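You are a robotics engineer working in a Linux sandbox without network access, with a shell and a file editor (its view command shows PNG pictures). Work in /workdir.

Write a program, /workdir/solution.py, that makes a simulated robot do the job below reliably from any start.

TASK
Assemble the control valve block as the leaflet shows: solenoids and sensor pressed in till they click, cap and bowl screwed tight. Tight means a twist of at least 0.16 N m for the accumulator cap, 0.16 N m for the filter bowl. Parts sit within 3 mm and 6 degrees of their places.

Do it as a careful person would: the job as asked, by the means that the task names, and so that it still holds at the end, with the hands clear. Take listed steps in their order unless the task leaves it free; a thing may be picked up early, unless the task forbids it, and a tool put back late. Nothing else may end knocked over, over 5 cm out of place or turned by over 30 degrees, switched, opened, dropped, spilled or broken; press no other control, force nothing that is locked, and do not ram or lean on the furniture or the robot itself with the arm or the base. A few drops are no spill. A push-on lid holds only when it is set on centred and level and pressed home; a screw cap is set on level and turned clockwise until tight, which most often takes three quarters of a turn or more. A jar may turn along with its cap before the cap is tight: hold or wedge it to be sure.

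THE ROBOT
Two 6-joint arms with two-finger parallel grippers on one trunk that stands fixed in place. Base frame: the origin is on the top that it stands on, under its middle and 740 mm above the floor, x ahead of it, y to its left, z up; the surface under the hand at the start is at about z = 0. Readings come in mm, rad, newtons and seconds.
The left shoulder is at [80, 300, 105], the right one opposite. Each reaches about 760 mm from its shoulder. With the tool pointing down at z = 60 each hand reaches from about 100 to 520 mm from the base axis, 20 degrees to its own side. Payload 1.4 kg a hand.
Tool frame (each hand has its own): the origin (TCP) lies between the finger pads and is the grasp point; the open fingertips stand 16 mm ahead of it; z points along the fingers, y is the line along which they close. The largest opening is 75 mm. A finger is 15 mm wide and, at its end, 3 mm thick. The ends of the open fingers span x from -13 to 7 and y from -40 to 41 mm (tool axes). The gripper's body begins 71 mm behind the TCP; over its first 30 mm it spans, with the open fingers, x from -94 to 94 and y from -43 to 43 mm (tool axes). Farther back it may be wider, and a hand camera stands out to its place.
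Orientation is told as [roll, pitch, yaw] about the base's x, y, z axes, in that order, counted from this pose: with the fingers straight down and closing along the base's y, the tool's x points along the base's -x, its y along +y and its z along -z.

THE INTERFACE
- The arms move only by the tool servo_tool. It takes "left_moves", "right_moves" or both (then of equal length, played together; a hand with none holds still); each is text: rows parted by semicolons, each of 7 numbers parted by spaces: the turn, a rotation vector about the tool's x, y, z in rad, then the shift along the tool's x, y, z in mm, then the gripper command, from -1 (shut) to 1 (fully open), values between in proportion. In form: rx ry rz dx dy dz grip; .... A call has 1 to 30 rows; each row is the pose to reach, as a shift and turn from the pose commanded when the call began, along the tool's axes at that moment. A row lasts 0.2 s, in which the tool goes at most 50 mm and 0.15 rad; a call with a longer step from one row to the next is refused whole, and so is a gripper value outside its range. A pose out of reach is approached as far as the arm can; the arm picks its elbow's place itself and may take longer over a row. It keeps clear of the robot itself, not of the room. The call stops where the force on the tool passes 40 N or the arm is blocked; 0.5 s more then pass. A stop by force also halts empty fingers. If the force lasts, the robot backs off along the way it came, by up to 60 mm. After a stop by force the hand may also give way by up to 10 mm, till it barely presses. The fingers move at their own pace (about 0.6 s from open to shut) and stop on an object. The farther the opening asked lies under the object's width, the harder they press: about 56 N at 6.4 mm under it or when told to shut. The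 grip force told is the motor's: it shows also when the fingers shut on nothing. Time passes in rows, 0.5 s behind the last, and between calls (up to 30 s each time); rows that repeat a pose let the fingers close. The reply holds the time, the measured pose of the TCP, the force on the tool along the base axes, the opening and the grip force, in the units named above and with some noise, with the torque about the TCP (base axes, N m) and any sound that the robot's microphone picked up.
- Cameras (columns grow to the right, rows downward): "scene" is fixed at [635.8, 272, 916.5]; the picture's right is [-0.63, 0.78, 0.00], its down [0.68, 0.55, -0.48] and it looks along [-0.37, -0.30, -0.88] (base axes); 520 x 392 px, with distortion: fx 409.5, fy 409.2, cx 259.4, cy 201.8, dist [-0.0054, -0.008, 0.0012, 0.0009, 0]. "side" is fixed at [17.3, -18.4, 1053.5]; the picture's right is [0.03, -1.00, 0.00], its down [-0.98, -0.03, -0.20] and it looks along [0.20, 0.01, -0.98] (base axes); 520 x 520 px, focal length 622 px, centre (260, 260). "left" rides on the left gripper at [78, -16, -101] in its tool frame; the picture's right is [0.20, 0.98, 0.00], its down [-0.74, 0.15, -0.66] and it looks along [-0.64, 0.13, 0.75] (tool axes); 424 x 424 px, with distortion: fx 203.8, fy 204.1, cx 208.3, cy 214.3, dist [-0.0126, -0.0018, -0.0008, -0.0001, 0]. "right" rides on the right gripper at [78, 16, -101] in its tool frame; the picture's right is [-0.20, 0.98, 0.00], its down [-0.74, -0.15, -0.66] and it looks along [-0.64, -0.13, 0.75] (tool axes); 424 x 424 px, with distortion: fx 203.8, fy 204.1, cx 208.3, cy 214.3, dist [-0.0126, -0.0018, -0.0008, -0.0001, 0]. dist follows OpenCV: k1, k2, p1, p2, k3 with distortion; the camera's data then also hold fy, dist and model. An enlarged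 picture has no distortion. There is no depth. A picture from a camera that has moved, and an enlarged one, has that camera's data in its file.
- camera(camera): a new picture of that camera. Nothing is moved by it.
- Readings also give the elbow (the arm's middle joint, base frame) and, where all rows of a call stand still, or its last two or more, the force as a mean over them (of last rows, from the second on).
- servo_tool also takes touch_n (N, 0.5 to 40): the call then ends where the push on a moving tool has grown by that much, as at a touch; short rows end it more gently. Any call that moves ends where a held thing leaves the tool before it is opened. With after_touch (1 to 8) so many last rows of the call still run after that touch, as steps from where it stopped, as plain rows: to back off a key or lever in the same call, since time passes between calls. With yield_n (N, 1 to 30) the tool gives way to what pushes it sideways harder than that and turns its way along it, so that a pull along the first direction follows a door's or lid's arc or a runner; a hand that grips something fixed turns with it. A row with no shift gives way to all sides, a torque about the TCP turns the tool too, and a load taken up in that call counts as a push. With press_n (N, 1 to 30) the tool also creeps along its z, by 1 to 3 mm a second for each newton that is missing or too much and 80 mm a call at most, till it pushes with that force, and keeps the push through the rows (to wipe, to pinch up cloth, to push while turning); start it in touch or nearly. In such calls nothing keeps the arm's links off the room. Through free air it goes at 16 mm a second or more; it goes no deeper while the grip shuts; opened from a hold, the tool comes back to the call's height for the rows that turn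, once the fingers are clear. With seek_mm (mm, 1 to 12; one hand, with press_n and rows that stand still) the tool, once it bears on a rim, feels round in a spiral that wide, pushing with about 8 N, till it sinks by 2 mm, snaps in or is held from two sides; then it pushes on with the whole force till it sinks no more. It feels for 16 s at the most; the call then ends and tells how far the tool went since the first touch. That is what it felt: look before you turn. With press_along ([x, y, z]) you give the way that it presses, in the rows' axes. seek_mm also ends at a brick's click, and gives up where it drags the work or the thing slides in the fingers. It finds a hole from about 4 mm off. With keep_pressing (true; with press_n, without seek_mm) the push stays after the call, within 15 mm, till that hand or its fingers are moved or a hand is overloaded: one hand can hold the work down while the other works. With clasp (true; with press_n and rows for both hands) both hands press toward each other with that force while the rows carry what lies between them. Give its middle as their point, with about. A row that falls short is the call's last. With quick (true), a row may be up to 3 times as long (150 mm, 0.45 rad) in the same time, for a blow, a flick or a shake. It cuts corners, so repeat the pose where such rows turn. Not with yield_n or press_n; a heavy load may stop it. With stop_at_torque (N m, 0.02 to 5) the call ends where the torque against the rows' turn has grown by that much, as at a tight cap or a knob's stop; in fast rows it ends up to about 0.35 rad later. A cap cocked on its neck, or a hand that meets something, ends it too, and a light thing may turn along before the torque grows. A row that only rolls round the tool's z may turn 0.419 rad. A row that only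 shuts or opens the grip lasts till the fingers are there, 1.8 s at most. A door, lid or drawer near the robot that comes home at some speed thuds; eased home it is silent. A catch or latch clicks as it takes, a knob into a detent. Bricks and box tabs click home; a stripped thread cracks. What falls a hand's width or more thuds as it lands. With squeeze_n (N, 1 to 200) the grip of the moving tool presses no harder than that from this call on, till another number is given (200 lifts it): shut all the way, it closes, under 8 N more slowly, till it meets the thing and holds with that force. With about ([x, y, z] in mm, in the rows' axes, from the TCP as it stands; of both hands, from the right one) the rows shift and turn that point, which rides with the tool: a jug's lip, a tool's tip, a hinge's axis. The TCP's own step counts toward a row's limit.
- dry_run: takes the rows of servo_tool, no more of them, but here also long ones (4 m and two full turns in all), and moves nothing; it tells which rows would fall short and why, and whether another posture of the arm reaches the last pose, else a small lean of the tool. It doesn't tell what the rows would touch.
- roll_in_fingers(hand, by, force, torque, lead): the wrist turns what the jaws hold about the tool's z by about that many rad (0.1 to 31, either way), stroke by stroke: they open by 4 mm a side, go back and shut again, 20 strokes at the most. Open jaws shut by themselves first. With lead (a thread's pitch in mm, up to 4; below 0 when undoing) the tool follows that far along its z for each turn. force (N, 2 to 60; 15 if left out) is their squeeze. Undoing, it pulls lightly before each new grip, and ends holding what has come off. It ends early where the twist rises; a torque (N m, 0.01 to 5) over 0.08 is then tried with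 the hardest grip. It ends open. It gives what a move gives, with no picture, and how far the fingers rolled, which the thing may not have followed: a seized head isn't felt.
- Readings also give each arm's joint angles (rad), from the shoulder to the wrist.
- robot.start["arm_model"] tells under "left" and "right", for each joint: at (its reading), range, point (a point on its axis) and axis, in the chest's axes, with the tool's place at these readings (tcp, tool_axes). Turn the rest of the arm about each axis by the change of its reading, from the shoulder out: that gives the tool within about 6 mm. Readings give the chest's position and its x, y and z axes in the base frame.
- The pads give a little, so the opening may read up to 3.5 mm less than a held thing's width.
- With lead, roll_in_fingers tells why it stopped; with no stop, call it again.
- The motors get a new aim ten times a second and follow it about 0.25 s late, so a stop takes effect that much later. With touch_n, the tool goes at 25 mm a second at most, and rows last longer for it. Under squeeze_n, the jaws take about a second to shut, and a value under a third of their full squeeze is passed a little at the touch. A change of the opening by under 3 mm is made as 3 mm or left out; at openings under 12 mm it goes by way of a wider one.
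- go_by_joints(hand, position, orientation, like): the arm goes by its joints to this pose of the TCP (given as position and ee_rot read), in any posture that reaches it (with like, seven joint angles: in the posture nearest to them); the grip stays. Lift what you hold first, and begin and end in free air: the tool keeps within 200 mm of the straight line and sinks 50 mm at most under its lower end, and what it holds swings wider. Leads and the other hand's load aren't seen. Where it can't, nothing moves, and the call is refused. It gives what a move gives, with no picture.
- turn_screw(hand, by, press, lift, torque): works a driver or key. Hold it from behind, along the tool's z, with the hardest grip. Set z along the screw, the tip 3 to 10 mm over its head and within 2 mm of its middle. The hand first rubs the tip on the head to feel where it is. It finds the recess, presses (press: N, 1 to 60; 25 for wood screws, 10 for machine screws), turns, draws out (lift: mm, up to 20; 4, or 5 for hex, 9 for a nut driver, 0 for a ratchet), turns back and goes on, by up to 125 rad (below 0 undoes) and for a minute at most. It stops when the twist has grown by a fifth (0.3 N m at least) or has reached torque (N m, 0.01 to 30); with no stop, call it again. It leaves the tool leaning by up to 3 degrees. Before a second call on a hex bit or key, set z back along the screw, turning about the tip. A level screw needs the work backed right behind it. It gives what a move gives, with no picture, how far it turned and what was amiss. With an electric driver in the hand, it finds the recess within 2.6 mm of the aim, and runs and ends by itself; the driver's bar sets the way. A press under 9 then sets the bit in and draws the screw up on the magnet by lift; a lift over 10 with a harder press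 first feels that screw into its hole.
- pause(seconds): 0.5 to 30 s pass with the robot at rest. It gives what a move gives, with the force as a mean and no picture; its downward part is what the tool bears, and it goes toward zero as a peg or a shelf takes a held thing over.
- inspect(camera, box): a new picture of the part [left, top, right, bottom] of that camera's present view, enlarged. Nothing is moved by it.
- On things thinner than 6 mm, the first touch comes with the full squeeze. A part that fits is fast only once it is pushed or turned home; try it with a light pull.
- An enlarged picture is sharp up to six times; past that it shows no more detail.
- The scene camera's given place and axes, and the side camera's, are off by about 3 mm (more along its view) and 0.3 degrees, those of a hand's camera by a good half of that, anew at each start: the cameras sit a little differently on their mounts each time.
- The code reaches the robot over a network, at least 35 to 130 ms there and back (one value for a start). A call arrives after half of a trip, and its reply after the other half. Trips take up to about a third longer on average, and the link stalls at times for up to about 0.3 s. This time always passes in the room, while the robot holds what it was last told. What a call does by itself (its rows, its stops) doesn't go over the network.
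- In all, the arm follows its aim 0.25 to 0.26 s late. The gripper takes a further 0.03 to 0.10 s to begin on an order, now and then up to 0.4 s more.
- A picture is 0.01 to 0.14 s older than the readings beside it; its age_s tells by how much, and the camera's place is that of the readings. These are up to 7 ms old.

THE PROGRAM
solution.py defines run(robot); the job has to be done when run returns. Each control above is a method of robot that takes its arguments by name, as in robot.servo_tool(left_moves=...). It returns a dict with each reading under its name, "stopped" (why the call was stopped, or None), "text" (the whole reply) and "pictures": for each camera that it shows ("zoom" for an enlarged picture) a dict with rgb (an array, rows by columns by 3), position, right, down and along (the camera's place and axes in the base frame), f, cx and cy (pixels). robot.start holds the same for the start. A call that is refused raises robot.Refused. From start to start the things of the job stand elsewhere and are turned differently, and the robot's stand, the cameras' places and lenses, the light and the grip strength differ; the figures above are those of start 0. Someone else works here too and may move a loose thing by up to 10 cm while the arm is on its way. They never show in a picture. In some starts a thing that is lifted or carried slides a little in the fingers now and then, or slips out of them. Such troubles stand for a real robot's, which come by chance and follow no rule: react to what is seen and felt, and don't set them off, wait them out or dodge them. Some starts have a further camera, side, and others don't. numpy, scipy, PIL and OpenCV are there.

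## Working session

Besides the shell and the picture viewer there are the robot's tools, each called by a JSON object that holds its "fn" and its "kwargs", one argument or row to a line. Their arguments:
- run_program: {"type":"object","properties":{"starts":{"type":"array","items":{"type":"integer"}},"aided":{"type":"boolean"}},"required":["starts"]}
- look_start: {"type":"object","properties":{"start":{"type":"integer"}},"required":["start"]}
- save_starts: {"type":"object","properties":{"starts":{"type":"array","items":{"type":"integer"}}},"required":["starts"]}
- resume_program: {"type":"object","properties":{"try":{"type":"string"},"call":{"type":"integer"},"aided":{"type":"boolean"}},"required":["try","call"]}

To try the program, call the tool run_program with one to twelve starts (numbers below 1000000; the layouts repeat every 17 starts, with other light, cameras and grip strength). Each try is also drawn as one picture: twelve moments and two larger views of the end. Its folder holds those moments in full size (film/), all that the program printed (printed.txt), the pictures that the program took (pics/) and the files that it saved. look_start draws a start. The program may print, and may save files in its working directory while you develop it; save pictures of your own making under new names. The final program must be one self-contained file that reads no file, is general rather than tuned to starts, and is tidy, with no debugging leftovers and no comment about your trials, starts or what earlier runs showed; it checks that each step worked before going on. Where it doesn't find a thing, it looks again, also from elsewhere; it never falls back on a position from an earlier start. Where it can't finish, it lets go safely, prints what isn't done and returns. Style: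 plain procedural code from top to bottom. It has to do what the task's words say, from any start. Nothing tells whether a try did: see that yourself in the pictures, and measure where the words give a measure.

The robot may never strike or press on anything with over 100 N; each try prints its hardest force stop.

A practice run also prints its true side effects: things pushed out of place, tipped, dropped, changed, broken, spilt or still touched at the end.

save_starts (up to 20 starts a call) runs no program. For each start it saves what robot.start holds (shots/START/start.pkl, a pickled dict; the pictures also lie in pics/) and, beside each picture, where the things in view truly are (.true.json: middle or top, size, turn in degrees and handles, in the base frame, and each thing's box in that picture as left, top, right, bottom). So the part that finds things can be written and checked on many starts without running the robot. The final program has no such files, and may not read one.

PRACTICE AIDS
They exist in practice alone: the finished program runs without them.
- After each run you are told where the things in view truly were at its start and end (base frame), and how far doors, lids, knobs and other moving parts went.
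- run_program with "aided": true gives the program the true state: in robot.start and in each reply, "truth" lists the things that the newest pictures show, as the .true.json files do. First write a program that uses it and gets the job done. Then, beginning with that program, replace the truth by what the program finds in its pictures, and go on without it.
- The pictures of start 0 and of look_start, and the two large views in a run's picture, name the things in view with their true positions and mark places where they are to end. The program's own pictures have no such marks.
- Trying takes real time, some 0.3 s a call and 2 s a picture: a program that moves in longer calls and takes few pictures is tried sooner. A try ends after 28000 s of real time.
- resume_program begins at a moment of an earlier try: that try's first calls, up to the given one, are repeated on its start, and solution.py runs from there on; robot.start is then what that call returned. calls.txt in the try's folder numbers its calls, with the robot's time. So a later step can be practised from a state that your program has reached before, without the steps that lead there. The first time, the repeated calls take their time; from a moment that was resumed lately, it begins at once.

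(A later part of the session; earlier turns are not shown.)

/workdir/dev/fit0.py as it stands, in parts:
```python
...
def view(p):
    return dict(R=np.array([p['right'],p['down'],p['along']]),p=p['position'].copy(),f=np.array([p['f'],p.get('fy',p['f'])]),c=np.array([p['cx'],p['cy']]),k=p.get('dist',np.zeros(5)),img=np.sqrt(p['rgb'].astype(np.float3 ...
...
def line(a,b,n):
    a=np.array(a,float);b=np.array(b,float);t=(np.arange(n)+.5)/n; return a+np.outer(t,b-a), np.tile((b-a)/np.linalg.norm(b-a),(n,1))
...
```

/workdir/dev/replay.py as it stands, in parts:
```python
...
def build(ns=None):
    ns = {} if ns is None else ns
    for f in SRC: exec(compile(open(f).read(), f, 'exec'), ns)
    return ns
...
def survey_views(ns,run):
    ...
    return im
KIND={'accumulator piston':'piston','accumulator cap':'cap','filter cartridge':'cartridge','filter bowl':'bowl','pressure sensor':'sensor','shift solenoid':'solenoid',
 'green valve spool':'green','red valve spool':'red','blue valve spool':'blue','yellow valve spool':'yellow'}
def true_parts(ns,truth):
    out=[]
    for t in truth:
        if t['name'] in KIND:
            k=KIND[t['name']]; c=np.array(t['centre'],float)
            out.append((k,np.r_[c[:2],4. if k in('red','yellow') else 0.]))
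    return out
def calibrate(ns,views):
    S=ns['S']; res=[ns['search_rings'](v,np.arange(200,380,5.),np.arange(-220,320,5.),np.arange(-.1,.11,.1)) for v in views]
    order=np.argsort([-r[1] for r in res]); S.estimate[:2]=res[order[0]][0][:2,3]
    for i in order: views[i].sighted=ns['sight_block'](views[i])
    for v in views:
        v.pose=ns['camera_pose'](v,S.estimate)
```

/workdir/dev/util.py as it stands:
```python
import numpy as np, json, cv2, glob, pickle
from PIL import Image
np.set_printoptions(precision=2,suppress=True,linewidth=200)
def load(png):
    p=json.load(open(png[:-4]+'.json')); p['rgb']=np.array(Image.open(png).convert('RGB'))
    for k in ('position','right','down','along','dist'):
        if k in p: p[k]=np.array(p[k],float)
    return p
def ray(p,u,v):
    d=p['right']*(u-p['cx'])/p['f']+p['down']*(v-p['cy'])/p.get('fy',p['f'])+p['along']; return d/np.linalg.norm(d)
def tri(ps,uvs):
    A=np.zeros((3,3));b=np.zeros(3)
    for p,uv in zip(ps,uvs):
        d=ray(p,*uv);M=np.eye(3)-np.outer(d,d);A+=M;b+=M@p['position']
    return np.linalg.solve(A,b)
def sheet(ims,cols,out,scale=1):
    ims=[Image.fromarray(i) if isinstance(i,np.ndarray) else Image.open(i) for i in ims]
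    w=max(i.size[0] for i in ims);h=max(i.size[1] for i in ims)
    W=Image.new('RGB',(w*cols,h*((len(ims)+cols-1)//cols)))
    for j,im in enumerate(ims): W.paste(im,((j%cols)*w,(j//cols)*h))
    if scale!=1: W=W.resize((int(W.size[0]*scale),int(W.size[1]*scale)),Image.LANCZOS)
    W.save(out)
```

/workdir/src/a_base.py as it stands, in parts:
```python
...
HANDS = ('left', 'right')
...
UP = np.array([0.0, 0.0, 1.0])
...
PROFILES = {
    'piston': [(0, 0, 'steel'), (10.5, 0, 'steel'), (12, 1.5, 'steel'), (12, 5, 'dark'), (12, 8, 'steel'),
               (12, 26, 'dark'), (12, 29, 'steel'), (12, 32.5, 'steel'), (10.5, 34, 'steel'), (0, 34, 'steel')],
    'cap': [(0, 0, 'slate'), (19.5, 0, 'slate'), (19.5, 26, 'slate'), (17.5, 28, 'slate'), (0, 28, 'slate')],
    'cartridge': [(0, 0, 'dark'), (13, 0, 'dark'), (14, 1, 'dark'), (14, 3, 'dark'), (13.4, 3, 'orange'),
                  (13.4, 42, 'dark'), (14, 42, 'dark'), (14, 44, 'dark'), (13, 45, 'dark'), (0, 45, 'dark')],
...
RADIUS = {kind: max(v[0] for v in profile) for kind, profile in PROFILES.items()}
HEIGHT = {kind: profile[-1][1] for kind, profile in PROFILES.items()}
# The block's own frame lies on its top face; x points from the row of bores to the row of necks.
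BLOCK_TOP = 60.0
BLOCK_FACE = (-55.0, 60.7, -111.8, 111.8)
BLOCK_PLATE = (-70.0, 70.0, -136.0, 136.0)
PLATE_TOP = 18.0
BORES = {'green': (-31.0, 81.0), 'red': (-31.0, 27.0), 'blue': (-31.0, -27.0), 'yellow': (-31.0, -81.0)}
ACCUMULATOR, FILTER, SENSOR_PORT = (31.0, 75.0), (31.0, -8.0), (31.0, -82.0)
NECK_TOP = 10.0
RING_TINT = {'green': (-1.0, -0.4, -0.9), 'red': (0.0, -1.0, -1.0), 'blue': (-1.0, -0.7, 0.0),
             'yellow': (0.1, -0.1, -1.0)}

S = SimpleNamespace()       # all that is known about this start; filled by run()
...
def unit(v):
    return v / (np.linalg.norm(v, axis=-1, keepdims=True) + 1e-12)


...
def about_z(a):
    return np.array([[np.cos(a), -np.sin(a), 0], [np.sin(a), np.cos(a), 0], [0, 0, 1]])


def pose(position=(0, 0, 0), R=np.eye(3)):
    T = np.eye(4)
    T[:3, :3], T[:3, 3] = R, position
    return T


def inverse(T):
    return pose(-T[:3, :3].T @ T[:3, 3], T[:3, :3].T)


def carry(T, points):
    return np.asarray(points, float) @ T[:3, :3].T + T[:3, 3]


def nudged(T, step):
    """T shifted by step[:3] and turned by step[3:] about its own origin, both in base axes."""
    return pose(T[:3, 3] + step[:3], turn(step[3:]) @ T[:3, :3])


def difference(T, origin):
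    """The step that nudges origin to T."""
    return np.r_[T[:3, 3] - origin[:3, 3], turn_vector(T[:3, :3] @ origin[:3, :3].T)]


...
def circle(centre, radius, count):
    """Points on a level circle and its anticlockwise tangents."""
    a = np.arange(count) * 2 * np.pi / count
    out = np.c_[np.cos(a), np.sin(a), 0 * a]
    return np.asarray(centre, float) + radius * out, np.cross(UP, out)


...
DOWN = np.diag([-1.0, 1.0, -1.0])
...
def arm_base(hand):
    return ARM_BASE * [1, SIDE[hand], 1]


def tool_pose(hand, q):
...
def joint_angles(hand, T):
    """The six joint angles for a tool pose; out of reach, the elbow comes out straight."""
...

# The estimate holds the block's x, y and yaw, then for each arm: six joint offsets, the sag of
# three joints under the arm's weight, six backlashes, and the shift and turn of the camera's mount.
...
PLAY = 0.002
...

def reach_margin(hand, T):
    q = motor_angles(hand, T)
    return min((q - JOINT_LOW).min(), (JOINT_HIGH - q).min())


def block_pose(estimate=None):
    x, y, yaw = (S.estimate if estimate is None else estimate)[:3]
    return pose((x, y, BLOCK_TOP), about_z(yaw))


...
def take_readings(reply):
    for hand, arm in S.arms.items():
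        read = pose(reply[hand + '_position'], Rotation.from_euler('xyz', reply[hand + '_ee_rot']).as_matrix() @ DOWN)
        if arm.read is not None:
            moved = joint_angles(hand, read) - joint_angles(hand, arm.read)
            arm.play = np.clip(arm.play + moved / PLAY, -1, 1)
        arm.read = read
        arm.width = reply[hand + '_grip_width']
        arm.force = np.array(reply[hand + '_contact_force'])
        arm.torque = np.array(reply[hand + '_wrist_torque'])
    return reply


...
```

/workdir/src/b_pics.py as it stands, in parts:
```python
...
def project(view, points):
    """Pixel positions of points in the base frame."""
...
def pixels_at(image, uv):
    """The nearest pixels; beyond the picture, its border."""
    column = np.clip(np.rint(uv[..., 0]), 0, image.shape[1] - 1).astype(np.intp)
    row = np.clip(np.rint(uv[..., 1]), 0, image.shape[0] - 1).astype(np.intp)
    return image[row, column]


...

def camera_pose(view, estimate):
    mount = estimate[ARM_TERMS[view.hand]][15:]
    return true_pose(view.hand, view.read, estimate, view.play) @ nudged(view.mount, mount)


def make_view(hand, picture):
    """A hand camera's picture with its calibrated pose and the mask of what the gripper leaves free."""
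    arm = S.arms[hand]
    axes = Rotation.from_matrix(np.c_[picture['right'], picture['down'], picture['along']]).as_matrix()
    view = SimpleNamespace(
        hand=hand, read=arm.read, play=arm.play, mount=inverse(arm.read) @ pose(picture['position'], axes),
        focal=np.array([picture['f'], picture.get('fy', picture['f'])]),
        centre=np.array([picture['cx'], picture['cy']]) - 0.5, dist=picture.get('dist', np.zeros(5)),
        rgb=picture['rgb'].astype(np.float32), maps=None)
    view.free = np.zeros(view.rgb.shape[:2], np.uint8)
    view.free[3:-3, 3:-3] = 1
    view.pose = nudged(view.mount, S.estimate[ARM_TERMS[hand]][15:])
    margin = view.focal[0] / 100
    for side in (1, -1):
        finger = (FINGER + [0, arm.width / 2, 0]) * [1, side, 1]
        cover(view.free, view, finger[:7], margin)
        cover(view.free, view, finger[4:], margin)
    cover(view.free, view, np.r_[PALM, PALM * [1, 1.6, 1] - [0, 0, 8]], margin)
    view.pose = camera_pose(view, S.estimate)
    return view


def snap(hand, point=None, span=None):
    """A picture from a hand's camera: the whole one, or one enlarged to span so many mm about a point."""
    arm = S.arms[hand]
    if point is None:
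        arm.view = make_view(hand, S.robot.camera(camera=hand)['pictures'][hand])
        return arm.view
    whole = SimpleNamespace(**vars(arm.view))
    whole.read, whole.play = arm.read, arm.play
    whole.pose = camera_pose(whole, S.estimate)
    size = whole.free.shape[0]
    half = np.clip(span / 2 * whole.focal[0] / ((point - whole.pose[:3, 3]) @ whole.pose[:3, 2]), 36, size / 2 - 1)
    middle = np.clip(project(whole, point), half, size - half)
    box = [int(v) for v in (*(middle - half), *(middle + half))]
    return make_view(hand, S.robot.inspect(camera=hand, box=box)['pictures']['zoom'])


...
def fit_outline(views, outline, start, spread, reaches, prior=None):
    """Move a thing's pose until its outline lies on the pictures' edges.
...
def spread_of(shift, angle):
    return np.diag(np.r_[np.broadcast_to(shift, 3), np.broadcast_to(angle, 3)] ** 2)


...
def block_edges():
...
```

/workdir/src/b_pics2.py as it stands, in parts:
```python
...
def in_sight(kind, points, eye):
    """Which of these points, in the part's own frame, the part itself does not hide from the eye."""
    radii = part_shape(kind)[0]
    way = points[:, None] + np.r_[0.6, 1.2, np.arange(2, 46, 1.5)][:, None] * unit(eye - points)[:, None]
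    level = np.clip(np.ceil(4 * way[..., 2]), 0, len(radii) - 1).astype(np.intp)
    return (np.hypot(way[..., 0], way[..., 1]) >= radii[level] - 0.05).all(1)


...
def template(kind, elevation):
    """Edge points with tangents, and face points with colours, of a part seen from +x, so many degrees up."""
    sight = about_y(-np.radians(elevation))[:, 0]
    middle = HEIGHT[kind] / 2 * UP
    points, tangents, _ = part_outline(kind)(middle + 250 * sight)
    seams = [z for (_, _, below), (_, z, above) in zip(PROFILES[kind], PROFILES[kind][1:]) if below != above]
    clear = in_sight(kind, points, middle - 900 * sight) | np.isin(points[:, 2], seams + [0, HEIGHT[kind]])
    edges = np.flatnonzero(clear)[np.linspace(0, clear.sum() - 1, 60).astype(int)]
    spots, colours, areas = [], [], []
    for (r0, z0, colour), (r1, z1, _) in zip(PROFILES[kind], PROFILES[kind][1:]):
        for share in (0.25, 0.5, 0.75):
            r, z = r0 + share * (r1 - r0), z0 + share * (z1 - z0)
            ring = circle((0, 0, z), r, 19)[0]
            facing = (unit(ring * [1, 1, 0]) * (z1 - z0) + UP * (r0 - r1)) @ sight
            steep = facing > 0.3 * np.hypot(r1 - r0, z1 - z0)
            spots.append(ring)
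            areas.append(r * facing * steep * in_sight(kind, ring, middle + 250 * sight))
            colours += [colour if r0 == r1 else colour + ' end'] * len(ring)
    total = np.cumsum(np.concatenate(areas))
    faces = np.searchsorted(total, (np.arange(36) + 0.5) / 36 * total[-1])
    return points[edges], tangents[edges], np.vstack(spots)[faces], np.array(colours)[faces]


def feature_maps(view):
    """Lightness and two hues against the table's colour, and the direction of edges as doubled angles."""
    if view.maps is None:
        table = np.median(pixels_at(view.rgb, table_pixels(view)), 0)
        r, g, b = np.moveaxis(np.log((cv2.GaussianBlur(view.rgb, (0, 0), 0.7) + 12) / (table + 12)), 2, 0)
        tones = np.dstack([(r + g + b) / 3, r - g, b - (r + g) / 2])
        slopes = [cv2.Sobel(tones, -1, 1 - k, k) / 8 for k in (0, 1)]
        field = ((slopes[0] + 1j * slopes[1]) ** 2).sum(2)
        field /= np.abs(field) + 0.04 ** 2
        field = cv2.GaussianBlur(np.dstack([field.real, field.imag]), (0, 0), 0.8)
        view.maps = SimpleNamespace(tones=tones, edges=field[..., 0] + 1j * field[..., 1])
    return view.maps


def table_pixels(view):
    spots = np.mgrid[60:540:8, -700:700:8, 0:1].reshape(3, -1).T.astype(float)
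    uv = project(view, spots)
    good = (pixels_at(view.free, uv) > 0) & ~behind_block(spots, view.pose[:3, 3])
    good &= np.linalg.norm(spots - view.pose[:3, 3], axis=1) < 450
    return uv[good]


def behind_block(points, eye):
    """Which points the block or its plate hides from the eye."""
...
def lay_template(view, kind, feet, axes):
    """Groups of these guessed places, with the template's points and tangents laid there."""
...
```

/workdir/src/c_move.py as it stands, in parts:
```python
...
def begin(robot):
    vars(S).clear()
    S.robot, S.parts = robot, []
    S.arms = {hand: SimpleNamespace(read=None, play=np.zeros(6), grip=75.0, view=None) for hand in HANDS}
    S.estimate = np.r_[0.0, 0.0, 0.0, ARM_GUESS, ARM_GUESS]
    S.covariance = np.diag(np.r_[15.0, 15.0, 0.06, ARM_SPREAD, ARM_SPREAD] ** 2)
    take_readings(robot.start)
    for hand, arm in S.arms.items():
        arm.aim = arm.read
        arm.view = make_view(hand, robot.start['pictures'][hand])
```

```bash
cd /workdir/dev; python3 t5.py sin,cos,sx,sy,sz,sr,u,f,w,tw,h; python3 t5.py sin,cos,sx,sy,sz,sr;  python3 t5.py sin,cos,sx,sy,sz,sr,u,f,w,tw,h,play,sgn0,sgn1,sgn2,tau0,tau5,tau4; python3 t5.py sin,cos,sx,sy,sz,sr,u,f,w,tw,h,play,sgn,tau0,tau5,tau4
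```

```text
-3162.831477102093 250
off0 0.42+-6.51 | off1 0.45+-2.56 | off2 -7.44+-6.72 | off3 10.45+-43.22 | off4 3.37+-23.59 | off5 2.19+-34.75 | tau0 0.00+-1.00 | tau1 0.93+-0.07 | tau2 1.24+-0.10 | tau3 3.18+-0.24 | tau4 0.38+-1.02 | tau5 0.11+-1.00 | play0 0.20+-0.08 | play1 0.75+-0.21 | play2 0.23+-0.16 | play3 -0.17+-0.06 | play4 0.13+-0.20 | play5 0.44+-0.09 | sgn0 0.00+-1.00 | sgn1 0.00+-0.88 | sgn2 -0.03+-1.00 | sgn3 1.22+-0.69 | sgn4 -0.09+-1.35 | sgn5 1.10+-1.51 | bx 1.51+-9.79 | by -0.37+-2.39 | bz -3.78+-2.69 | brx 1.77+-2.93 | bry -15.16+-4.09 | brz 0.02+-3.24 | mx 0.11+-1.45 | my 0.32+-1.11 | mz -0.77+-1.54 | mrx 0.83+-1.49 | mry 3.09+-2.09 | mrz 3.76+-1.98 | Bx -1.16+-0.03 | By 0.06+-0.04 | Bz -4.07+-0.21 | Brz -0.46+-0.12
scatter mrad [1.6  0.59 0.37 0.82 0.65 0.77] noise scale 1.0914345590062915
-3213.4709396387293 250
off0 1.09+-6.31 | off1 3.49+-2.07 | off2 -7.74+-5.51 | off3 4.43+-41.56 | off4 2.39+-23.51 | off5 2.57+-34.71 | tau0 0.00+-1.00 | tau1 0.66+-0.08 | tau2 2.28+-0.09 | tau3 0.45+-0.24 | tau4 0.40+-1.02 | tau5 -0.09+-1.00 | play0 0.08+-0.08 | play1 0.64+-0.25 | play2 0.04+-0.12 | play3 -0.16+-0.05 | play4 0.15+-0.27 | play5 0.31+-0.13 | sgn0 0.00+-1.00 | sgn1 0.02+-0.84 | sgn2 -0.03+-1.04 | sgn3 1.88+-0.60 | sgn4 0.54+-1.57 | sgn5 -0.94+-1.16 | bx 1.55+-9.80 | by -0.57+-2.41 | bz -1.24+-2.15 | brx 2.50+-2.93 | bry -15.15+-4.00 | brz -0.01+-3.33 | ux 0.28+-0.20 | uy 0.14+-0.14 | uz -0.79+-0.56 | fx 0.15+-0.31 | fy 0.10+-0.14 | fz -0.98+-0.28 | wx -0.64+-0.47 | wy 0.11+-0.14 | wz -2.57+-0.15 | hx 0.18+-0.88 | hy 0.32+-0.68 | hz 0.50+-0.92 | tw1 0.18+-0.24 | tw2 -0.59+-1.24 | tw3 -0.08+-0.89 | mx 0.47+-1.18 | my 0.26+-0.78 | mz 1.29+-1.27 | mrx 0.88+-1.23 | mry 3.04+-2.03 | mrz 3.87+-2.46 | Bx -1.15+-0.03 | By 0.06+-0.04 | Bz -4.10+-0.22 | Brz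 -0.46+-0.12
scatter mrad [1.56 0.59 0.36 0.74 0.66 0.71] noise scale 1.0672700643844193
-3117.999771961584 250
off0 0.32+-6.52 | off1 0.29+-2.56 | off2 -10.62+-6.69 | off3 13.16+-43.47 | off4 3.35+-23.65 | off5 2.17+-34.55 | tau1 0.81+-0.10 | tau2 1.56+-0.09 | tau3 2.59+-0.20 | sgn3 1.40+-0.66 | sgn4 0.40+-1.69 | sgn5 1.66+-4.87 | bx 1.68+-9.80 | by -0.44+-2.40 | bz -4.21+-2.71 | brx 1.98+-3.06 | bry -14.84+-4.11 | brz 0.09+-3.34 | mx -0.04+-1.45 | my 0.42+-1.11 | mz -0.59+-1.53 | mrx 0.71+-1.59 | mry 2.84+-2.12 | mrz 4.96+-1.46 | Bx -1.13+-0.03 | By 0.07+-0.04 | Bz -4.09+-0.21 | Brz -0.43+-0.12
scatter mrad [1.66 0.7  0.61 0.74 0.56 0.69] noise scale 1.099195718130264
-3073.038848798256 250
off0 0.13+-6.52 | off1 -0.41+-2.76 | off2 -17.47+-7.37 | off3 18.38+-44.25 | off4 3.42+-23.66 | off5 1.86+-34.75 | tau1 0.85+-0.09 | tau2 1.76+-0.10 | tau3 5.07+-1.05 | bx 1.53+-9.81 | by -0.51+-2.41 | bz -6.04+-3.12 | brx 2.31+-2.99 | bry -14.75+-4.19 | brz 0.04+-3.30 | mx -0.24+-1.45 | my 0.27+-1.11 | mz -0.99+-1.52 | mrx 0.67+-1.71 | mry 2.82+-2.12 | mrz 3.62+-1.98 | Bx -1.13+-0.03 | By 0.06+-0.04 | Bz -4.10+-0.20 | Brz -0.43+-0.11
scatter mrad [1.66 0.68 0.48 1.14 0.68 0.66] noise scale 1.096427021120627
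```

```bash
cd /workdir/dev; cat > t7.py <<'EOF'
from replay import *
ns=build(globals())
for run in ['../runs/011_start12','../runs/011_start6','../runs/011_start15']:
    log=pickle.load(open(run+'/log.pkl','rb'))
    for h in HANDS:
        D=[]
        for n,name,kw,r,dt in log:
            if h+'_position' in r:
                read=pose(r[h+'_position'],Rotation.from_euler('xyz',r[h+'_ee_rot']).as_matrix()@DOWN)
                j=np.array(r[h+'_joint angles']); D.append(np.r_[joint_angles(h,read),j])
        D=np.array(D)
        if run.endswith('12') and h=='left': print(D[[0,5,12]])
        e=np.abs(D[:,:6])-np.abs(D[:,[6,7,9,10,11,12]])
        print(run[-8:],h,(e.mean(0)*1000).round(1),(e.std(0)*1000).round(1), log[0][3]['arm_model'][h]['joints'][0] if 'joints' in log[0][3]['arm_model'][h] else '')
EOF
python3 t7.py; ls ../runs/006_start0/pics ../runs/008_start17/pics | tr '\n' ' '
```

```text
[[ 0.01  0.45  1.37  1.34  1.57  0.01  0.01  0.45  0.    1.37  1.34  1.57  0.01]
 [ 1.25 -0.15  1.87  1.46  1.57  0.01  1.25 -0.15  0.    1.88  1.46  1.57  0.01]
 [ 1.03  0.6   0.97  1.31  1.3  -0.81  1.03  0.6   0.    0.97  1.31  1.3  -0.81]]
_start12 left [ 0.2 -0.8  0.1  0.3 -0.4  0.2] [0.5 1.2 1.5 1.  0.6 0.7] 
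_start12 right [-0.3  0.2 -0.8  0.1 -0.2  0.6] [0.6 1.1 1.1 0.9 0.6 1. ] 
1_start6 left [-0.1 -0.3  0.   0.1  0.2 -0. ] [0.6 1.2 1.7 1.1 0.6 0.8] 
1_start6 right [ 0.  -0.   0.   0.5 -0.9 -0.5] [0.6 0.9 1.3 1.2 1.  1.2] 
_start15 left [-0.5  0.3 -0.1 -0.2 -0.1  0.4] [1.  1.1 1.4 1.4 0.6 1.1] 
_start15 right [-0.3  0.3 -0.1  0.   0.1 -0. ] [0.6 1.1 1.5 1.  0.5 0.8] 
../runs/006_start0/pics: 000_left.json 000_left.png 000_right.json 000_right.png 000_scene.json 000_scene.png 000_side.json 000_side.png 003_left.json 003_left.png 005_left.json 005_left.png 007_left.json 007_left.png 010_left.json 010_left.png 012_left.json 012_left.png 014_left.json 014_left.png 017_left.json 017_left.png 019_left.json 019_left.png 021_left.json 021_left.png 023_left.json 023_left.png 026_left.json 026_left.png 028_left.json 028_left.png 030_left.json 030_left.png 032_left.json 032_left.png 034_left.json 034_left.png 037_left.json 037_left.png 039_left.json 039_left.png 041_left.json 041_left.png 043_left.json 043_left.png 045_left.json 045_left.png 051_right.json 051_right.png 053_right.json 053_right.png 055_right.json 055_right.png 058_right.json 058_right.png 060_right.json 060_right.png 062_right.json 062_right.png 065_right.json 065_right.png 067_right.json 067_right.png 070_right.json 070_right.png 072_right.json 072_right.png 074_right.json 074_right.png 076_right.json 076_right.png 079_right.json 079_right.png 081_right.json 081_right.png 083_right.json 083_right.png 085_right.json 085_right.png 087_right.json 087_right.png 090_right.json 090_right.png 092_right.json 092_right.png 094_right.json 094_right.png  ../runs/008_start17/pics: 000_left.json 000_left.png 000_right.json 000_right.png 000_scene.json 000_scene.png 000_side.json 000_side.png 003_left.json 003_left.png 007_left.json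 007_left.png 013_left.json 013_left.png 020_left.json 020_left.png 027_left.json 027_left.png 029_left.json 029_left.png 031_left.json 031_left.png 034_left.json 034_left.png 036_left.json 036_left.png 038_left.json 038_left.png 040_left.json 040_left.png 043_left.json 043_left.png 045_left.json 045_left.png 047_left.json 047_left.png 049_left.json 049_left.png 052_left.json 052_left.png 054_left.json 054_left.png 056_left.json 056_left.png 058_left.json 058_left.png 062_left.json 062_left.png 065_left.json 065_left.png 069_left.json 069_left.png 071_left.json 071_left.png 074_left.json 074_left.png 076_left.json 076_left.png 078_left.json 078_left.png 080_left.json 080_left.png 083_left.json 083_left.png 085_zoom.json 085_zoom.png 087_zoom.json 087_zoom.png 092_right.json 092_right.png 096_right.json 096_right.png 102_right.json 102_right.png 109_right.json 109_right.png 116_right.json 116_right.png 118_right.json 118_right.png 120_right.json 120_right.png 123_right.json 123_right.png 125_right.json 125_right.png 127_right.json 127_right.png 129_right.json 129_right.png 132_right.json 132_right.png 134_right.json 134_right.png 136_right.json 136_right.png 138_right.json 138_right.png 141_right.json 141_right.png 143_right.json 143_right.png 145_right.json 145_right.png 147_right.json 147_right.png 151_right.json 151_right.png 154_right.json 154_right.png 158_right.json 158_right.png 
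```

```bash
cd /workdir/dev; cat > t8.py <<'EOF'
from replay import *
ns=build(globals())
def mk(p,off):
    R=Rotation.from_matrix(np.c_[p['right'],p['down'],p['along']]).as_matrix()
    return SimpleNamespace(pose=pose(p['position'],R),focal=np.array([p['f'],p.get('fy',p['f'])]),centre=np.array([p['cx'],p['cy']])-off,dist=p.get('dist',np.zeros(5)))
for w,z in (('083_left','085_zoom'),('083_left','087_zoom')):
    W=load('../runs/008_start17/pics/%s.png'%w); Z=load('../runs/008_start17/pics/%s.png'%z)
    print({k:v for k,v in Z.items() if k!='rgb'},Z['rgb'].shape, W['position'],W['cx'],W['cy'],W['f'])
    a,b=mk(W,.5),mk(Z,.5); H,Wd=Z['rgb'].shape[:2]
    v,u=np.mgrid[:H,:Wd]; P=carry(b.pose,np.dstack([(u-b.centre[0])/b.focal[0],(v-b.centre[1])/b.focal[1],np.ones_like(u)])*150)
    uv=project(a,P).astype(np.float32); g=cv2.remap(W['rgb'].astype(np.float32).mean(2),uv,None,cv2.INTER_CUBIC)
    k=b.focal[0]/a.focal[0]; z=cv2.GaussianBlur(Z['rgb'].astype(np.float32).mean(2),(0,0),k*.6)
    cc,M=cv2.findTransformECC(z,g,np.eye(2,3,dtype=np.float32),cv2.MOTION_AFFINE)
    print(k,cc,M,(M@[Wd/2,H/2,1]-[Wd/2,H/2])/k)
EOF
python3 t8.py
```

```text
{'position': array([-291.1, -521. ,  695.6]), 'right': array([ 0.7 , -0.72,  0.  ]), 'down': array([-0.42, -0.4 , -0.82]), 'along': array([ 0.59,  0.57, -0.58]), 'f': 1063.0, 'cx': 219.1, 'cy': 363.2, 'age_s': 0.099} (392, 520, 3) [250.   57.6 215.9] 208.3 214.3 203.8Traceback (most recent call last):
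  File "/workdir/dev/t8.py", line 13, in <module>
    cc,M=cv2.findTransformECC(z,g,np.eye(2,3,dtype=np.float32),cv2.MOTION_AFFINE)
         ~~~~~~~~~~~~~~~~~~~~^^^^^^^^^^^^^^^^^^^^^^^^^^^^^^^^^^^^^^^^^^^^^^^^^^^^
cv2.error: OpenCV(4.12.0) /io/opencv/modules/video/src/ecc.cpp:574: error: (-7:Iterations do not converge) NaN encountered. in function 'findTransformECC'
```

```bash
cd /workdir/src; python3 - <<'EOF'
s=open('a_base.py').read()
a=s.index("# The estimate holds the block's x, y and yaw"); b=s.index("def reach_margin")
s=s[:a]+'''# The estimate holds the block's x, y and yaw, then for each arm: six joint offsets, the shift and
# turn of its foot, and the shift and turn of its camera's mount.
ARM_TERMS = {'left': slice(3, 21), 'right': slice(21, 39)}
ARM_GUESS = np.r_[0, 0, -0.01, 0.013, 0.003, 0.002, 1.5, 0, -4, 0, -0.015, 0, np.zeros(6)]
ARM_SPREAD = np.r_[0.007, 0.004, 0.007, 0.045, 0.025, 0.04, 10, 3, 3, 0.004, 0.004, 0.004,
                   np.full(3, 1.5), np.full(3, 0.003)]
JOINT_SCATTER = np.array([0.0016, 0.0008, 0.0007, 0.001, 0.0008, 0.0008])


def joint_errors(hand, q, estimate):
    """How far the joints stand from their readings: their offsets, and their sag under the arm's weight."""
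    wrist = 1.66 * np.sin(q[1] + q[2] + q[3]) - 0.14 * np.cos(q[5])
    elbow = wrist + 5.1 * np.sin(q[1] + q[2] - 0.24)
    shoulder = elbow + 8.2 * np.sin(q[1])
    sag = np.array([0, 0.85 * shoulder, 1.5 * elbow, 2.8 * wrist + 1.4 * np.tanh(10 * wrist), 0, 0]) / 1000
    return estimate[ARM_TERMS[hand]][:6] + sag


def foot_error(hand, estimate):
    foot = pose(arm_base(hand))
    return nudged(foot, estimate[ARM_TERMS[hand]][6:12]) @ inverse(foot)


def true_pose(hand, read, estimate):
    q = joint_angles(hand, read)
    return foot_error(hand, estimate) @ tool_pose(hand, q + joint_errors(hand, q, estimate))


def motor_angles(hand, T):
    """What the joints must read for the tool to be truly at T."""
    q = joint_angles(hand, inverse(foot_error(hand, S.estimate)) @ T)
    return q - joint_errors(hand, q - joint_errors(hand, q, S.estimate), S.estimate)


'''+s[b:]
s=s.replace('''    arm = S.arms[hand]
    return true_pose(hand, arm.read, S.estimate, arm.play)''','''    return true_pose(hand, S.arms[hand].read, S.estimate)''')
s=s.replace('''        read = pose(reply[hand + '_position'], Rotation.from_euler('xyz', reply[hand + '_ee_rot']).as_matrix() @ DOWN)
        if arm.read is not None:
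            moved = joint_angles(hand, read) - joint_angles(hand, arm.read)
            arm.play = np.clip(arm.play + moved / PLAY, -1, 1)
        arm.read = read
''','''        turned = Rotation.from_euler('xyz', reply[hand + '_ee_rot']).as_matrix()
        arm.read = pose(reply[hand + '_position'], turned @ DOWN)
''')
s=s.replace('BLOCK_TOP = 60.0','BLOCK_TOP = 56.0')
open('a_base.py','w').write(s)
s=open('b_pics.py').read()
s=s.replace('[15:]','[12:]').replace(', estimate, view.play)',', estimate)').replace(' play=arm.play,','').replace('whole.read, whole.play = arm.read, arm.play','whole.read = arm.read')
open('b_pics.py','w').write(s)
s=open('c_move.py').read()
s=s.replace(' play=np.zeros(6),','')
open('c_move.py','w').write(s)
EOF
cd ../dev; cat > t9.py <<'EOF'
from replay import *
ns=build(globals())
fits=pickle.load(open('/tmp/stats.pkl','rb'))[1]
E=[];R=[]
for run in sorted(glob.glob('../runs/01[01]_start*')):
    views,truth=survey_views(ns,run); calibrate(ns,views)
    red=[t for t in truth if t['name'].startswith('red')][0]['centre']
    B=pose((red[0]+48.85,red[1]-325,56)); M=B@inverse(block_pose()); e=[]
    for d in fits:
        if d['run']==run:
            v=views[d['i']]; cam=M@v.pose; mid=(cam@d['rel'])[:3,3]+[0,0,25]; c=cam[:3,3]
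            w=c+(mid-c)*(c[2]-25)/(c[2]-mid[2]); e.append(np.r_[(w-d['true'])[:2],np.linalg.norm(w-c),np.linalg.norm(w-B[:3,3])])
    e=np.array(e); E.append(e); r=[]
    for v in views:
        if v.sighted:
            f=fit_outline([(v,v.free)],lambda e:block_edges(),block_pose(),spread_of(3,.02),[3,2,2,1.5,1.2,1.])
            r.append(difference(block_pose()@inverse(f.pose)@v.pose,v.pose)*[1,1,1,57,57,57])
    R+=r
    print(run[-8:],sum(v.sighted for v in views),S.estimate[:2]-B[:2,3],np.median(e[:,:2],0),np.percentile(np.hypot(e[:,0],e[:,1]),[50,90]),np.sqrt(np.mean(np.square(r),0)))
E=np.vstack(E); print(np.percentile(np.hypot(E[:,0],E[:,1]),[50,90,97]), np.mean(R,0))
EOF
python3 t9.py
```

```text
0_start0 21 [0.33 4.29] [ 0.37 -0.13] [1.02 2.2 ] [0.65 0.6  0.57 0.15 0.12 0.13]
0_start1 21 [-3.91 -1.55] [-0.02 -0.02] [1.1  2.53] [1.06 0.64 1.04 0.2  0.2  0.12]
0_start3 18 [ 2.71 -1.54] [-0.4   0.19] [1.04 2.22] [1.1  0.68 0.92 0.12 0.28 0.11]
0_start8 21 [5.54 0.81] [ 0.42 -0.17] [1.36 2.64] [1.02 0.7  0.76 0.18 0.18 0.11]
_start10 18 [ 3.08 -0.98] [ 0.02 -0.26] [0.9  1.63] [0.44 0.42 0.54 0.11 0.13 0.11]
_start11 18 [-3.11 -0.07] [0.19 0.2 ] [0.94 2.29] [0.58 0.94 1.19 0.24 0.18 0.14]
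_start12 16 [-11.93   3.24] [0.25 0.22] [1.33 2.26] [0.63 0.65 0.6  0.12 0.18 0.19]
_start13 21 [-5.51  0.76] [0.21 0.06] [1.12 1.9 ] [0.8  0.54 0.73 0.16 0.17 0.14]
_start14 21 [ 3.21 -0.62] [ 0.45 -0.32] [1.19 2.04] [0.68 0.93 0.85 0.24 0.16 0.1 ]
_start15 20 [12.08  0.79] [ 0.3  -0.08] [1.11 2.37] [0.85 0.96 0.92 0.23 0.21 0.2 ]
1_start2 21 [-0.78  5.02] [-0.04 -0.22] [0.98 2.01] [0.88 0.77 0.66 0.15 0.15 0.11]
1_start4 21 [-2.    3.05] [ 0.46 -0.39] [1.11 2.09] [0.61 0.4  0.71 0.15 0.13 0.11]
1_start5 21 [-4.46 -0.12] [ 0.13 -0.15] [1.07 2.24] [0.85 0.59 0.53 0.14 0.15 0.1 ]
1_start6 17 [3.71 1.19] [-0.04  0.01] [1.04 4.2 ] [0.48 0.74 0.54 0.19 0.13 0.11]
1_start7 21 [-6.82  0.6 ] [ 0.33 -0.33] [0.84 1.92] [1.2  0.84 1.23 0.21 0.23 0.17]
1_start9 21 [1.44 3.78] [ 0.16 -0.16] [1.14 1.96] [1.19 0.74 0.46 0.12 0.16 0.16]
[1.07 2.22 3.53] [ 0.04  0.03 -0.07 -0.01 -0.03  0.  ]
```

```bash
cd /workdir/dev; cat >> ../src/b_pics2.py <<'EOF'


# Lightness, red against green and blue against yellow, as logarithms of the ratio to the table: means and spreads.
TONES = {
    'green': ((-1.1, -0.9, -0.1), (0.6, 0.35, 0.15)), 'red': ((-0.6, 1.15, -0.7), (0.6, 0.4, 0.3)),
    'blue': ((-0.9, -0.5, 0.95), (0.6, 0.25, 0.35)), 'yellow': ((-0.3, 0.3, -1.7), (0.5, 0.15, 0.55)),
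    'dark': ((-1.35, 0.04, 0.0), (0.4, 0.08, 0.12)), 'dark end': ((-0.85, 0.07, 0.02), (0.5, 0.06, 0.08)),
    'slate': ((-1.05, -0.03, 0.09), (0.25, 0.05, 0.05)), 'slate end': ((-0.25, 0.04, 0.08), (0.45, 0.05, 0.05)),
    'steel': ((-0.55, -0.01, 0.01), (0.25, 0.05, 0.05)), 'steel end': ((0.15, 0.07, -0.02), (0.35, 0.06, 0.06)),
    'white': ((0.05, 0.08, -0.07), (0.3, 0.05, 0.08)), 'white end': ((0.43, 0.08, -0.03), (0.25, 0.06, 0.07)),
    'brass': ((-0.6, 0.2, -0.55), (0.45, 0.08, 0.25)), 'orange': ((-1.0, 0.5, -1.05), (0.3, 0.1, 0.25)),
    'olive': ((-0.7, 0.16, -0.7), (0.25, 0.07, 0.18)),
}


def likeness(view, kind, feet, axes):
    """How much each guessed place looks like the part in this view, and how much that view counts there."""
    maps, eye = feature_maps(view), view.pose[:3, 3]
    middles = feet + axes * HEIGHT[kind] / 2
    uv = project(view, middles)
    depth = np.linalg.norm(middles - eye, axis=1)
    shown = (pixels_at(view.free, uv) > 0) & ((middles - eye) @ view.pose[:3, 2] > 50) & ~behind_block(middles, eye)
    weight, score = shown * (200 / np.maximum(depth, 200)) ** 3, np.zeros(len(feet))
    busy = np.flatnonzero(shown & (weight > 0.06) & (pixels_at(maps.busy, uv) > 0.5))
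    weight[weight <= 0.06] = 0
    for group, points, tangents, spots, colours in lay_template(view, kind, feet[busy], axes[busy]):
        uv = project(view, points)
        along = unit(project(view, points + 0.2 * tangents) - uv) @ np.array([1, -1j])
        free = pixels_at(view.free, uv)
        edges = -((pixels_at(maps.edges, uv) * along ** 2).real * free).sum(1) / (free.sum(1) + 3)
        weight[busy[group]] *= free.mean(1) ** 3
        uv = project(view, spots)
        means, spreads = np.array([TONES.get(c, TONES[c.split()[0]]) for c in colours]).transpose(1, 0, 2)
        misses = (((pixels_at(maps.tones, uv) - means) / spreads) ** 2).sum(2)
        free = pixels_at(view.free, uv)
        score[busy[group]] = np.maximum(edges, 0) * (np.exp(-misses / 8) * free).sum(1) / (free.sum(1) + 1)
    return score, weight


def likeness_map(views, kind, xs, ys, axis=UP, height=0.0):
    """The likeness over a grid on the table, as a mean over the views, each allowed to be a cell off."""
    feet = np.stack(np.meshgrid(xs, ys, [height], indexing='ij'), -1).reshape(-1, 3)
    total, weights = np.zeros((2, len(xs), len(ys)))
    for view in views:
        score, weight = (v.reshape(total.shape) for v in likeness(view, kind, feet, np.tile(axis, (len(feet), 1))))
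        total += weight * (score + cv2.dilate(score, np.ones((3, 3)))) / 2
        weights += weight
    return total / (weights + 0.1), weights
EOF
python3 - <<'EOF'
s=open('../src/b_pics2.py').read()
s=s.replace('''        field = cv2.GaussianBlur(np.dstack([field.real, field.imag]), (0, 0), 0.8)
        view.maps = SimpleNamespace(tones=tones, edges=field[..., 0] + 1j * field[..., 1])''','''        busy = cv2.dilate(cv2.blur(np.abs(field), (2, 2)) * view.free, np.ones((35, 35)))
        field = cv2.GaussianBlur(np.dstack([field.real, field.imag]), (0, 0), 0.8)
        view.maps = SimpleNamespace(tones=tones, busy=busy, edges=field[..., 0] + 1j * field[..., 1])''')
open('../src/b_pics2.py','w').write(s)
EOF
cat > t10.py <<'EOF'
from replay import *
ns=build(globals())
for run in sorted(glob.glob('../runs/01[01]_start*'))[int(sys.argv[1])::int(sys.argv[2])]:
    views,truth=survey_views(ns,run); calibrate(ns,views)
    red=[t for t in truth if t['name'].startswith('red')][0]['centre']
    B=pose((red[0]+48.85,red[1]-325,56)); M=block_pose()@inverse(B)
    tp=[(k,carry(M,p)) for k,p in true_parts(ns,truth)]
    use=[v for i,v in enumerate(views) if len(table_pixels(v))>100 and i>1 and i%2==0]
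    xs=np.arange(40,600,3.); ys=np.arange(-480,480,3.)+S.estimate[1]; t=time.time(); out=[]
    for kind in PROFILES:
        m,w=likeness_map(use,kind,xs,ys); X,Y=np.meshgrid(xs,ys,indexing='ij'); f=m.copy(); tr=[]
        for k,p in tp:
            near=np.hypot(X-p[0],Y-p[1])
            if k==kind: tr.append(m[near<7].max()); f[near<RADIUS[k]+18]=0
        i=np.unravel_index(f.argmax(),f.shape); q=np.array([X[i],Y[i],0]); k,p=min(tp,key=lambda a:np.linalg.norm(a[1]-q))
        out.append('%s %.2f/%.2f%s'%(kind[:3],min(tr),f.max(),('('+(k[:3] if np.linalg.norm(p-q)<25 else '%d,%d'%tuple((q-block_pose()[:3,3])[:2]))+')') if f.max()>.6*min(tr) else ''))
    print(run[-7:],len(use),'%.0fs'%(time.time()-t),' '.join(out),flush=True)
EOF
export OMP_NUM_THREADS=1; timeout 550 python3 t10.py 0 4 > /tmp/o1 & timeout 550 python3 t10.py 1 4 > /tmp/o2; wait; cat /tmp/o1 /tmp/o2
```

```text
_start0 16 13s pis 0.27/0.32(sen) cap 0.43/0.11 car 0.48/0.39(sol) bow 0.52/0.17 sen 0.41/0.12 gre 0.48/0.09 red 0.25/0.10 blu 0.47/0.11 yel 0.25/0.18(288,-372) sol 0.43/0.14
start10 15 12s pis 0.46/0.24 cap 0.50/0.14 car 0.52/0.40(sol) bow 0.65/0.16 sen 0.48/0.29(pis) gre 0.51/0.08 red 0.23/0.09 blu 0.52/0.11 yel 0.25/0.13 sol 0.42/0.14
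start14 16 12s pis 0.34/0.17 cap 0.34/0.20 car 0.46/0.38(sol) bow 0.36/0.16 sen 0.39/0.15 gre 0.47/0.07 red 0.21/0.10 blu 0.59/0.12 yel 0.23/0.25(285,-375) sol 0.44/0.26
_start5 16 12s pis 0.42/0.24 cap 0.56/0.12 car 0.58/0.39(sol) bow 0.48/0.17 sen 0.43/0.20 gre 0.53/0.10 red 0.29/0.09 blu 0.41/0.13 yel 0.14/0.16(290,-369) sol 0.40/0.14
_start1 16 13s pis 0.32/0.28(sen) cap 0.26/0.18(bow) car 0.53/0.38(sol) bow 0.57/0.16 sen 0.40/0.13 gre 0.58/0.08 red 0.30/0.10 blu 0.54/0.14 yel 0.24/0.19(287,-372) sol 0.39/0.13
start11 15 11s pis 0.29/0.23(sen) cap 0.52/0.11 car 0.52/0.36(sol) bow 0.46/0.17 sen 0.38/0.13 gre 0.47/0.09 red 0.03/0.10(274,-366) blu 0.41/0.09 yel 0.21/0.17(292,-363) sol 0.51/0.18
start15 16 12s pis 0.39/0.17 cap 0.52/0.15 car 0.55/0.40(sol) bow 0.53/0.19 sen 0.43/0.16 gre 0.20/0.11 red 0.31/0.08 blu 0.47/0.07 yel 0.09/0.14(277,-468) sol 0.37/0.11
_start6 15 13s pis 0.33/0.25(-177,312) cap 0.55/0.14 car 0.51/0.33(sol) bow 0.57/0.14 sen 0.32/0.13 gre 0.43/0.09 red 0.27/0.08 blu 0.51/0.10 yel 0.28/0.16 sol 0.40/0.15
```

```bash
cd /workdir/dev; python3 - <<'EOF'
s=open('../src/b_pics2.py').read()
s=s.replace('''    clear = in_sight(kind, points, middle - 900 * sight) | np.isin(points[:, 2], seams + [0, HEIGHT[kind]])
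''','''    clear = in_sight(kind, points, middle - 900 * sight) | np.isin(points[:, 2], seams + [0, HEIGHT[kind]])
    lowest = RACK_DEPTH if kind in BORES else 0
    clear &= points[:, 2] >= lowest
''')
s=s.replace("areas.append(r * facing * steep * in_sight","areas.append(r * facing * steep * (z >= lowest) * in_sight")
a=s.index("        uv = project(view, spots)\n"); b=s.index("    return score, weight")
s=s[:a]+'''        uv = project(view, spots)
        means, spreads = np.array([TONES.get(c, TONES[c.split()[0]]) for c in colours]).transpose(1, 0, 2)
        alike = np.exp(-(((pixels_at(maps.tones, uv) - means) / spreads) ** 2).sum(2) / 8)
        faces = (colours[:, None] == np.unique(colours)).astype(float)
        free = pixels_at(view.free, uv)
        counts = free @ faces
        shares = np.log(((alike * free) @ faces + 0.3) / (counts + 0.6))
        score[busy[group]] = np.maximum(edges, 0) * np.exp((shares * counts).sum(1) / (counts.sum(1) + 1e-9))
'''+s[b:]
s+='''

def spot_parts(views, wanted, xs, ys):
    """The best upright places on the table for the wanted kinds, as (kind, pose, likeness); each place serves once."""
    grid = np.stack(np.meshgrid(xs, ys, [0.0], indexing='ij'), -1)[:, :, 0]
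    maps = {kind: likeness_map(views, kind, xs, ys)[0] for kind in set(wanted)}
    wanted, found = list(wanted), []
    while wanted:
        kind = max(wanted, key=lambda k: maps[k].max())
        best = np.unravel_index(maps[kind].argmax(), grid.shape[:2])
        found.append((kind, pose(grid[best]), maps[kind][best]))
        wanted.remove(kind)
        for other, merit in maps.items():
            merit[np.linalg.norm(grid - grid[best], axis=2) < RADIUS[kind] + RADIUS[other] + 3] = 0
    return found


def whiteness(views, points):
    """How white the views agree that these points are, and how much they have seen of them."""
    total, weights = np.zeros((2, *points.shape[:-1]))
    for view in views:
        tones, uv, eye = feature_maps(view).tones, project(view, points), view.pose[:3, 3]
        white = np.clip(tones[..., 0] / 0.2, 0, 1) * np.clip(tones[..., 1] / 0.05, 0, 1) * (tones[..., 2] > -0.35)
        weight = pixels_at(view.free, uv) * ((points - eye) @ view.pose[:3, 2] > 50) * ~behind_block(points, eye)
        weight = weight * (200 / np.maximum(np.linalg.norm(points - eye, axis=-1), 200)) ** 2
        total += weight * pixels_at(white, uv)
        weights += weight
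    return total / (weights + 0.05), weights


def find_leaflet(views):
    """The pose of the middle of the leaflet's lower edge; x points away from the robot."""
    width, depth, height = LEAFLET
    across, up = np.linspace(-0.45, 0.45, 9) * width, np.linspace(0.05, 0.6, 6)
    inside = [(6 * depth / height, y, 6) for y in across]
    inside += [(t * depth, side * (width / 2 - 6), t * height) for t in up for side in (1, -1)]
    outside = [(-8, y, 0) for y in across]
    outside += [(t * depth, side * (width / 2 + 8), t * height) for t in up for side in (1, -1)]
    signs = np.r_[np.ones(len(inside)), -np.ones(len(outside))]
    centre = np.array([S.estimate[0] + 200, S.estimate[1], 0.0])
    for steps, counts in (((10, 20, 0.07), (10, 14, 6)), ((3, 5, 0.02), (4, 5, 4))):
        x, y, yaw = np.meshgrid(*[c + s * np.arange(-n, n + 1) for c, s, n in zip(centre, steps, counts)])
        places = np.c_[x.ravel(), y.ravel(), yaw.ravel()]
        points = np.array(inside + outside) @ Rotation.from_euler('z', -places[:, 2]).as_matrix()
        white, _ = whiteness(views, (points + places[:, None] * [1, 1, 0]).astype(np.float32))
        centre = places[(white @ signs).argmax()]
    return pose((*centre[:2], 0), about_z(centre[2]))


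def find_holders(views):
    """Points on the low white holders that are bolted to the table."""
    grid = np.mgrid[40:600:6, -480:480:6, 14:15].transpose(1, 2, 3, 0)[:, :, 0] + [0, S.estimate[1], 0]
    white = (whiteness(views, grid)[0] > 0.7).astype(np.uint8)
    points = grid[cv2.morphologyEx(white, cv2.MORPH_OPEN, np.ones((2, 2))) > 0]
    apart = [np.linalg.norm(points[:, :2] - part.pose[:2, 3], axis=1) > 16 for part in S.parts
             if part.kind in ('sensor', 'piston') and part.pose is not None]
    return points[np.all([carry(inverse(S.leaflet), points)[:, 0] < -5] + apart, 0)]
'''
open('../src/b_pics2.py','w').write(s)
s=open('../src/a_base.py').read()
s=s.replace("NECK_TOP = 10.0\n","NECK_TOP = 10.0\nRACK_DEPTH = 21.0                           # so much of a spool is hidden where it stands in the rack\nLEAFLET = (420.0, 193.0, 265.0)             # its width, and the depth and height of its sloping face\n")
s=s.replace("BLOCK_PLATE = (-70.0, 70.0, -136.0, 136.0)","BLOCK_PLATE = (-72.0, 76.0, -136.0, 136.0)")
open('../src/a_base.py','w').write(s)
EOF
cat > t10.py <<'EOF'
from replay import *
ns=build(globals()); ims=[]
for run in sorted(glob.glob('../runs/01[01]_start*'))[int(sys.argv[1])::int(sys.argv[2])]:
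    views,truth=survey_views(ns,run); calibrate(ns,views)
    red=[t for t in truth if t['name'].startswith('red')][0]['centre']
    B=pose((red[0]+48.85,red[1]-325,56)); M=block_pose()@inverse(B)
    tp=[(k,carry(M,p)) for k,p in true_parts(ns,truth)]
    use=[v for i,v in enumerate(views[2:]) if len(table_pixels(v))>100 and i not in (11,12,13,14,27,28,29,30)]
    xs=np.arange(40,600,3.); ys=np.arange(-480,480,3.)+S.estimate[1]; t=time.time(); out=[]
    found=spot_parts(use,list(PROFILES)+['solenoid']*3,xs,ys); t1=time.time()-t
    S.parts=[SimpleNamespace(kind=k,pose=T) for k,T,m in found]
    for k,T,m in found:
        d=min(np.linalg.norm((p-T[:3,3])[:2]) for kk,p in tp if kk==k)
        out.append('%s %.2f%s'%(k[:3],m,'' if d<4 else '(%.0f)'%d))
    t=time.time(); S.leaflet=find_leaflet(use); L=inverse(M)@S.leaflet; H=find_holders(use)
    lt=[(np.array(t['centre'][:2])-carry(L,[96.5,0,0])[:2],round(t['yaw']+90-np.degrees(np.arctan2(L[1,0],L[0,0])))) for t in truth if t['name']=='leaflet']
    print(run[-7:],len(use),'%.0fs %.0fs'%(t1,time.time()-t),' '.join(out[5:]),lt,len(H),flush=True)
    im=np.zeros((330,480,3),np.uint8); px=lambda p:(int(240-(p[1]-S.estimate[1])/2),int(330-p[0]/2))
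    for p in H: cv2.circle(im,px(p),2,(255,255,255),-1)
    for k,T,m in found: cv2.circle(im,px(T[:3,3]),int(RADIUS[k]/2),(255,100,0),1)
    cv2.line(im,px(carry(S.leaflet,[0,210,0])),px(carry(S.leaflet,[0,-210,0])),(0,255,0)); cv2.putText(im,run[-7:],(5,20),0,.6,(255,255,0)); ims.append(im)
sheet(ims,4,'/tmp/s%s.png'%sys.argv[1],.8)
EOF
export OMP_NUM_THREADS=1; timeout 570 python3 t10.py 0 2 > /tmp/o1 & timeout 570 python3 t10.py 1 2 > /tmp/o2; wait; cat /tmp/o1 /tmp/o2; python3 -c "
from util import *
sheet(['/tmp/s0.png','/tmp/s1.png'],1,'/tmp/s.png')"
```

```text
_start0 23 18s 2s sol 0.54 red 0.53 cap 0.53 sol 0.52 yel 0.49 sol 0.46 sen 0.41 pis 0.36 [(array([3.23, 1.9 ]), 0)] 94
_start3 23 21s 2s sol 0.53 cap 0.48 red 0.43 sen 0.42 bow 0.40 yel 0.39 sol 0.38 pis 0.38 [] 84
start10 23 20s 2s car 0.50 sol 0.50 sen 0.49 pis 0.47 yel 0.46 red 0.46 gre 0.45 sol 0.44 [(array([1.87, 3.53]), 0)] 116
start12 23 21s 2s sol 0.50 sol 0.50 sol 0.49 blu 0.48 gre 0.45 sen 0.44 red 0.44 yel 0.37 [(array([1.54, 2.44]), 0)] 103
start14 23 18s 2s yel 0.54 sen 0.53 sol 0.52 bow 0.50 red 0.50 cap 0.45 sol 0.45 pis 0.37 [(array([-3.92, -0.97]), -1)] 157
_start2 23 19s 2s blu 0.52 sol 0.47 sol 0.45 gre 0.42 pis 0.40 cap 0.36 yel 0.36 red 0.33 [] 0
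_start5 23 19s 2s bow 0.54 blu 0.49 sol 0.49 sol 0.48 yel 0.46 sen 0.43 pis 0.43 red 0.37 [(array([ 1.74, -2.05]), 0)] 119
_start7 23 17s 2s red 0.55 gre 0.53 sol 0.52 blu 0.52 yel 0.50 sol 0.47 sen 0.46 pis 0.38 [(array([0.75, 1.74]), 0)] 76
_start1 23 17s 2s blu 0.52 yel 0.51 sol 0.51 sol 0.49 sol 0.48 sen 0.47 red 0.46 pis 0.38 [(array([ 0.38, -0.54]), -1)] 108
_start8 23 19s 2s blu 0.53 sol 0.53 red 0.51 yel 0.51 sol 0.51 sol 0.50 pis 0.44 sen 0.18 [(array([-0.57,  2.5 ]), 0)] 111
start11 23 19s 2s sol 0.53 bow 0.51 sen 0.47 blu 0.46 gre 0.44 yel 0.35 pis 0.26 red 0.12(14) [(array([ 3.78, -4.47]), 0)] 31
start13 23 17s 2s bow 0.57 blu 0.51 sol 0.51 sol 0.50 red 0.45 yel 0.44 sen 0.39 pis 0.38 [(array([1.19, 0.48]), 1)] 87
start15 23 18s 2s sol 0.50 sol 0.49 blu 0.49 yel 0.46 pis 0.43 red 0.42 sol 0.38 gre 0.18(6) [] 118
_start4 23 19s 2s red 0.55 sol 0.54 gre 0.52 yel 0.49 sol 0.49 sen 0.46 pis 0.44 blu 0.44 [(array([-0.87,  1.46]), 0)] 101
_start6 23 22s 2s bow 0.50 yel 0.47 car 0.47 gre 0.47 sol 0.46 red 0.43 pis 0.35 sen 0.33 [(array([ 1.19, -1.72]), 0)] 116
_start9 23 18s 2s sol 0.55 sol 0.53 sol 0.50 gre 0.50 yel 0.49 sen 0.47 red 0.41 pis 0.41 [] 118
```

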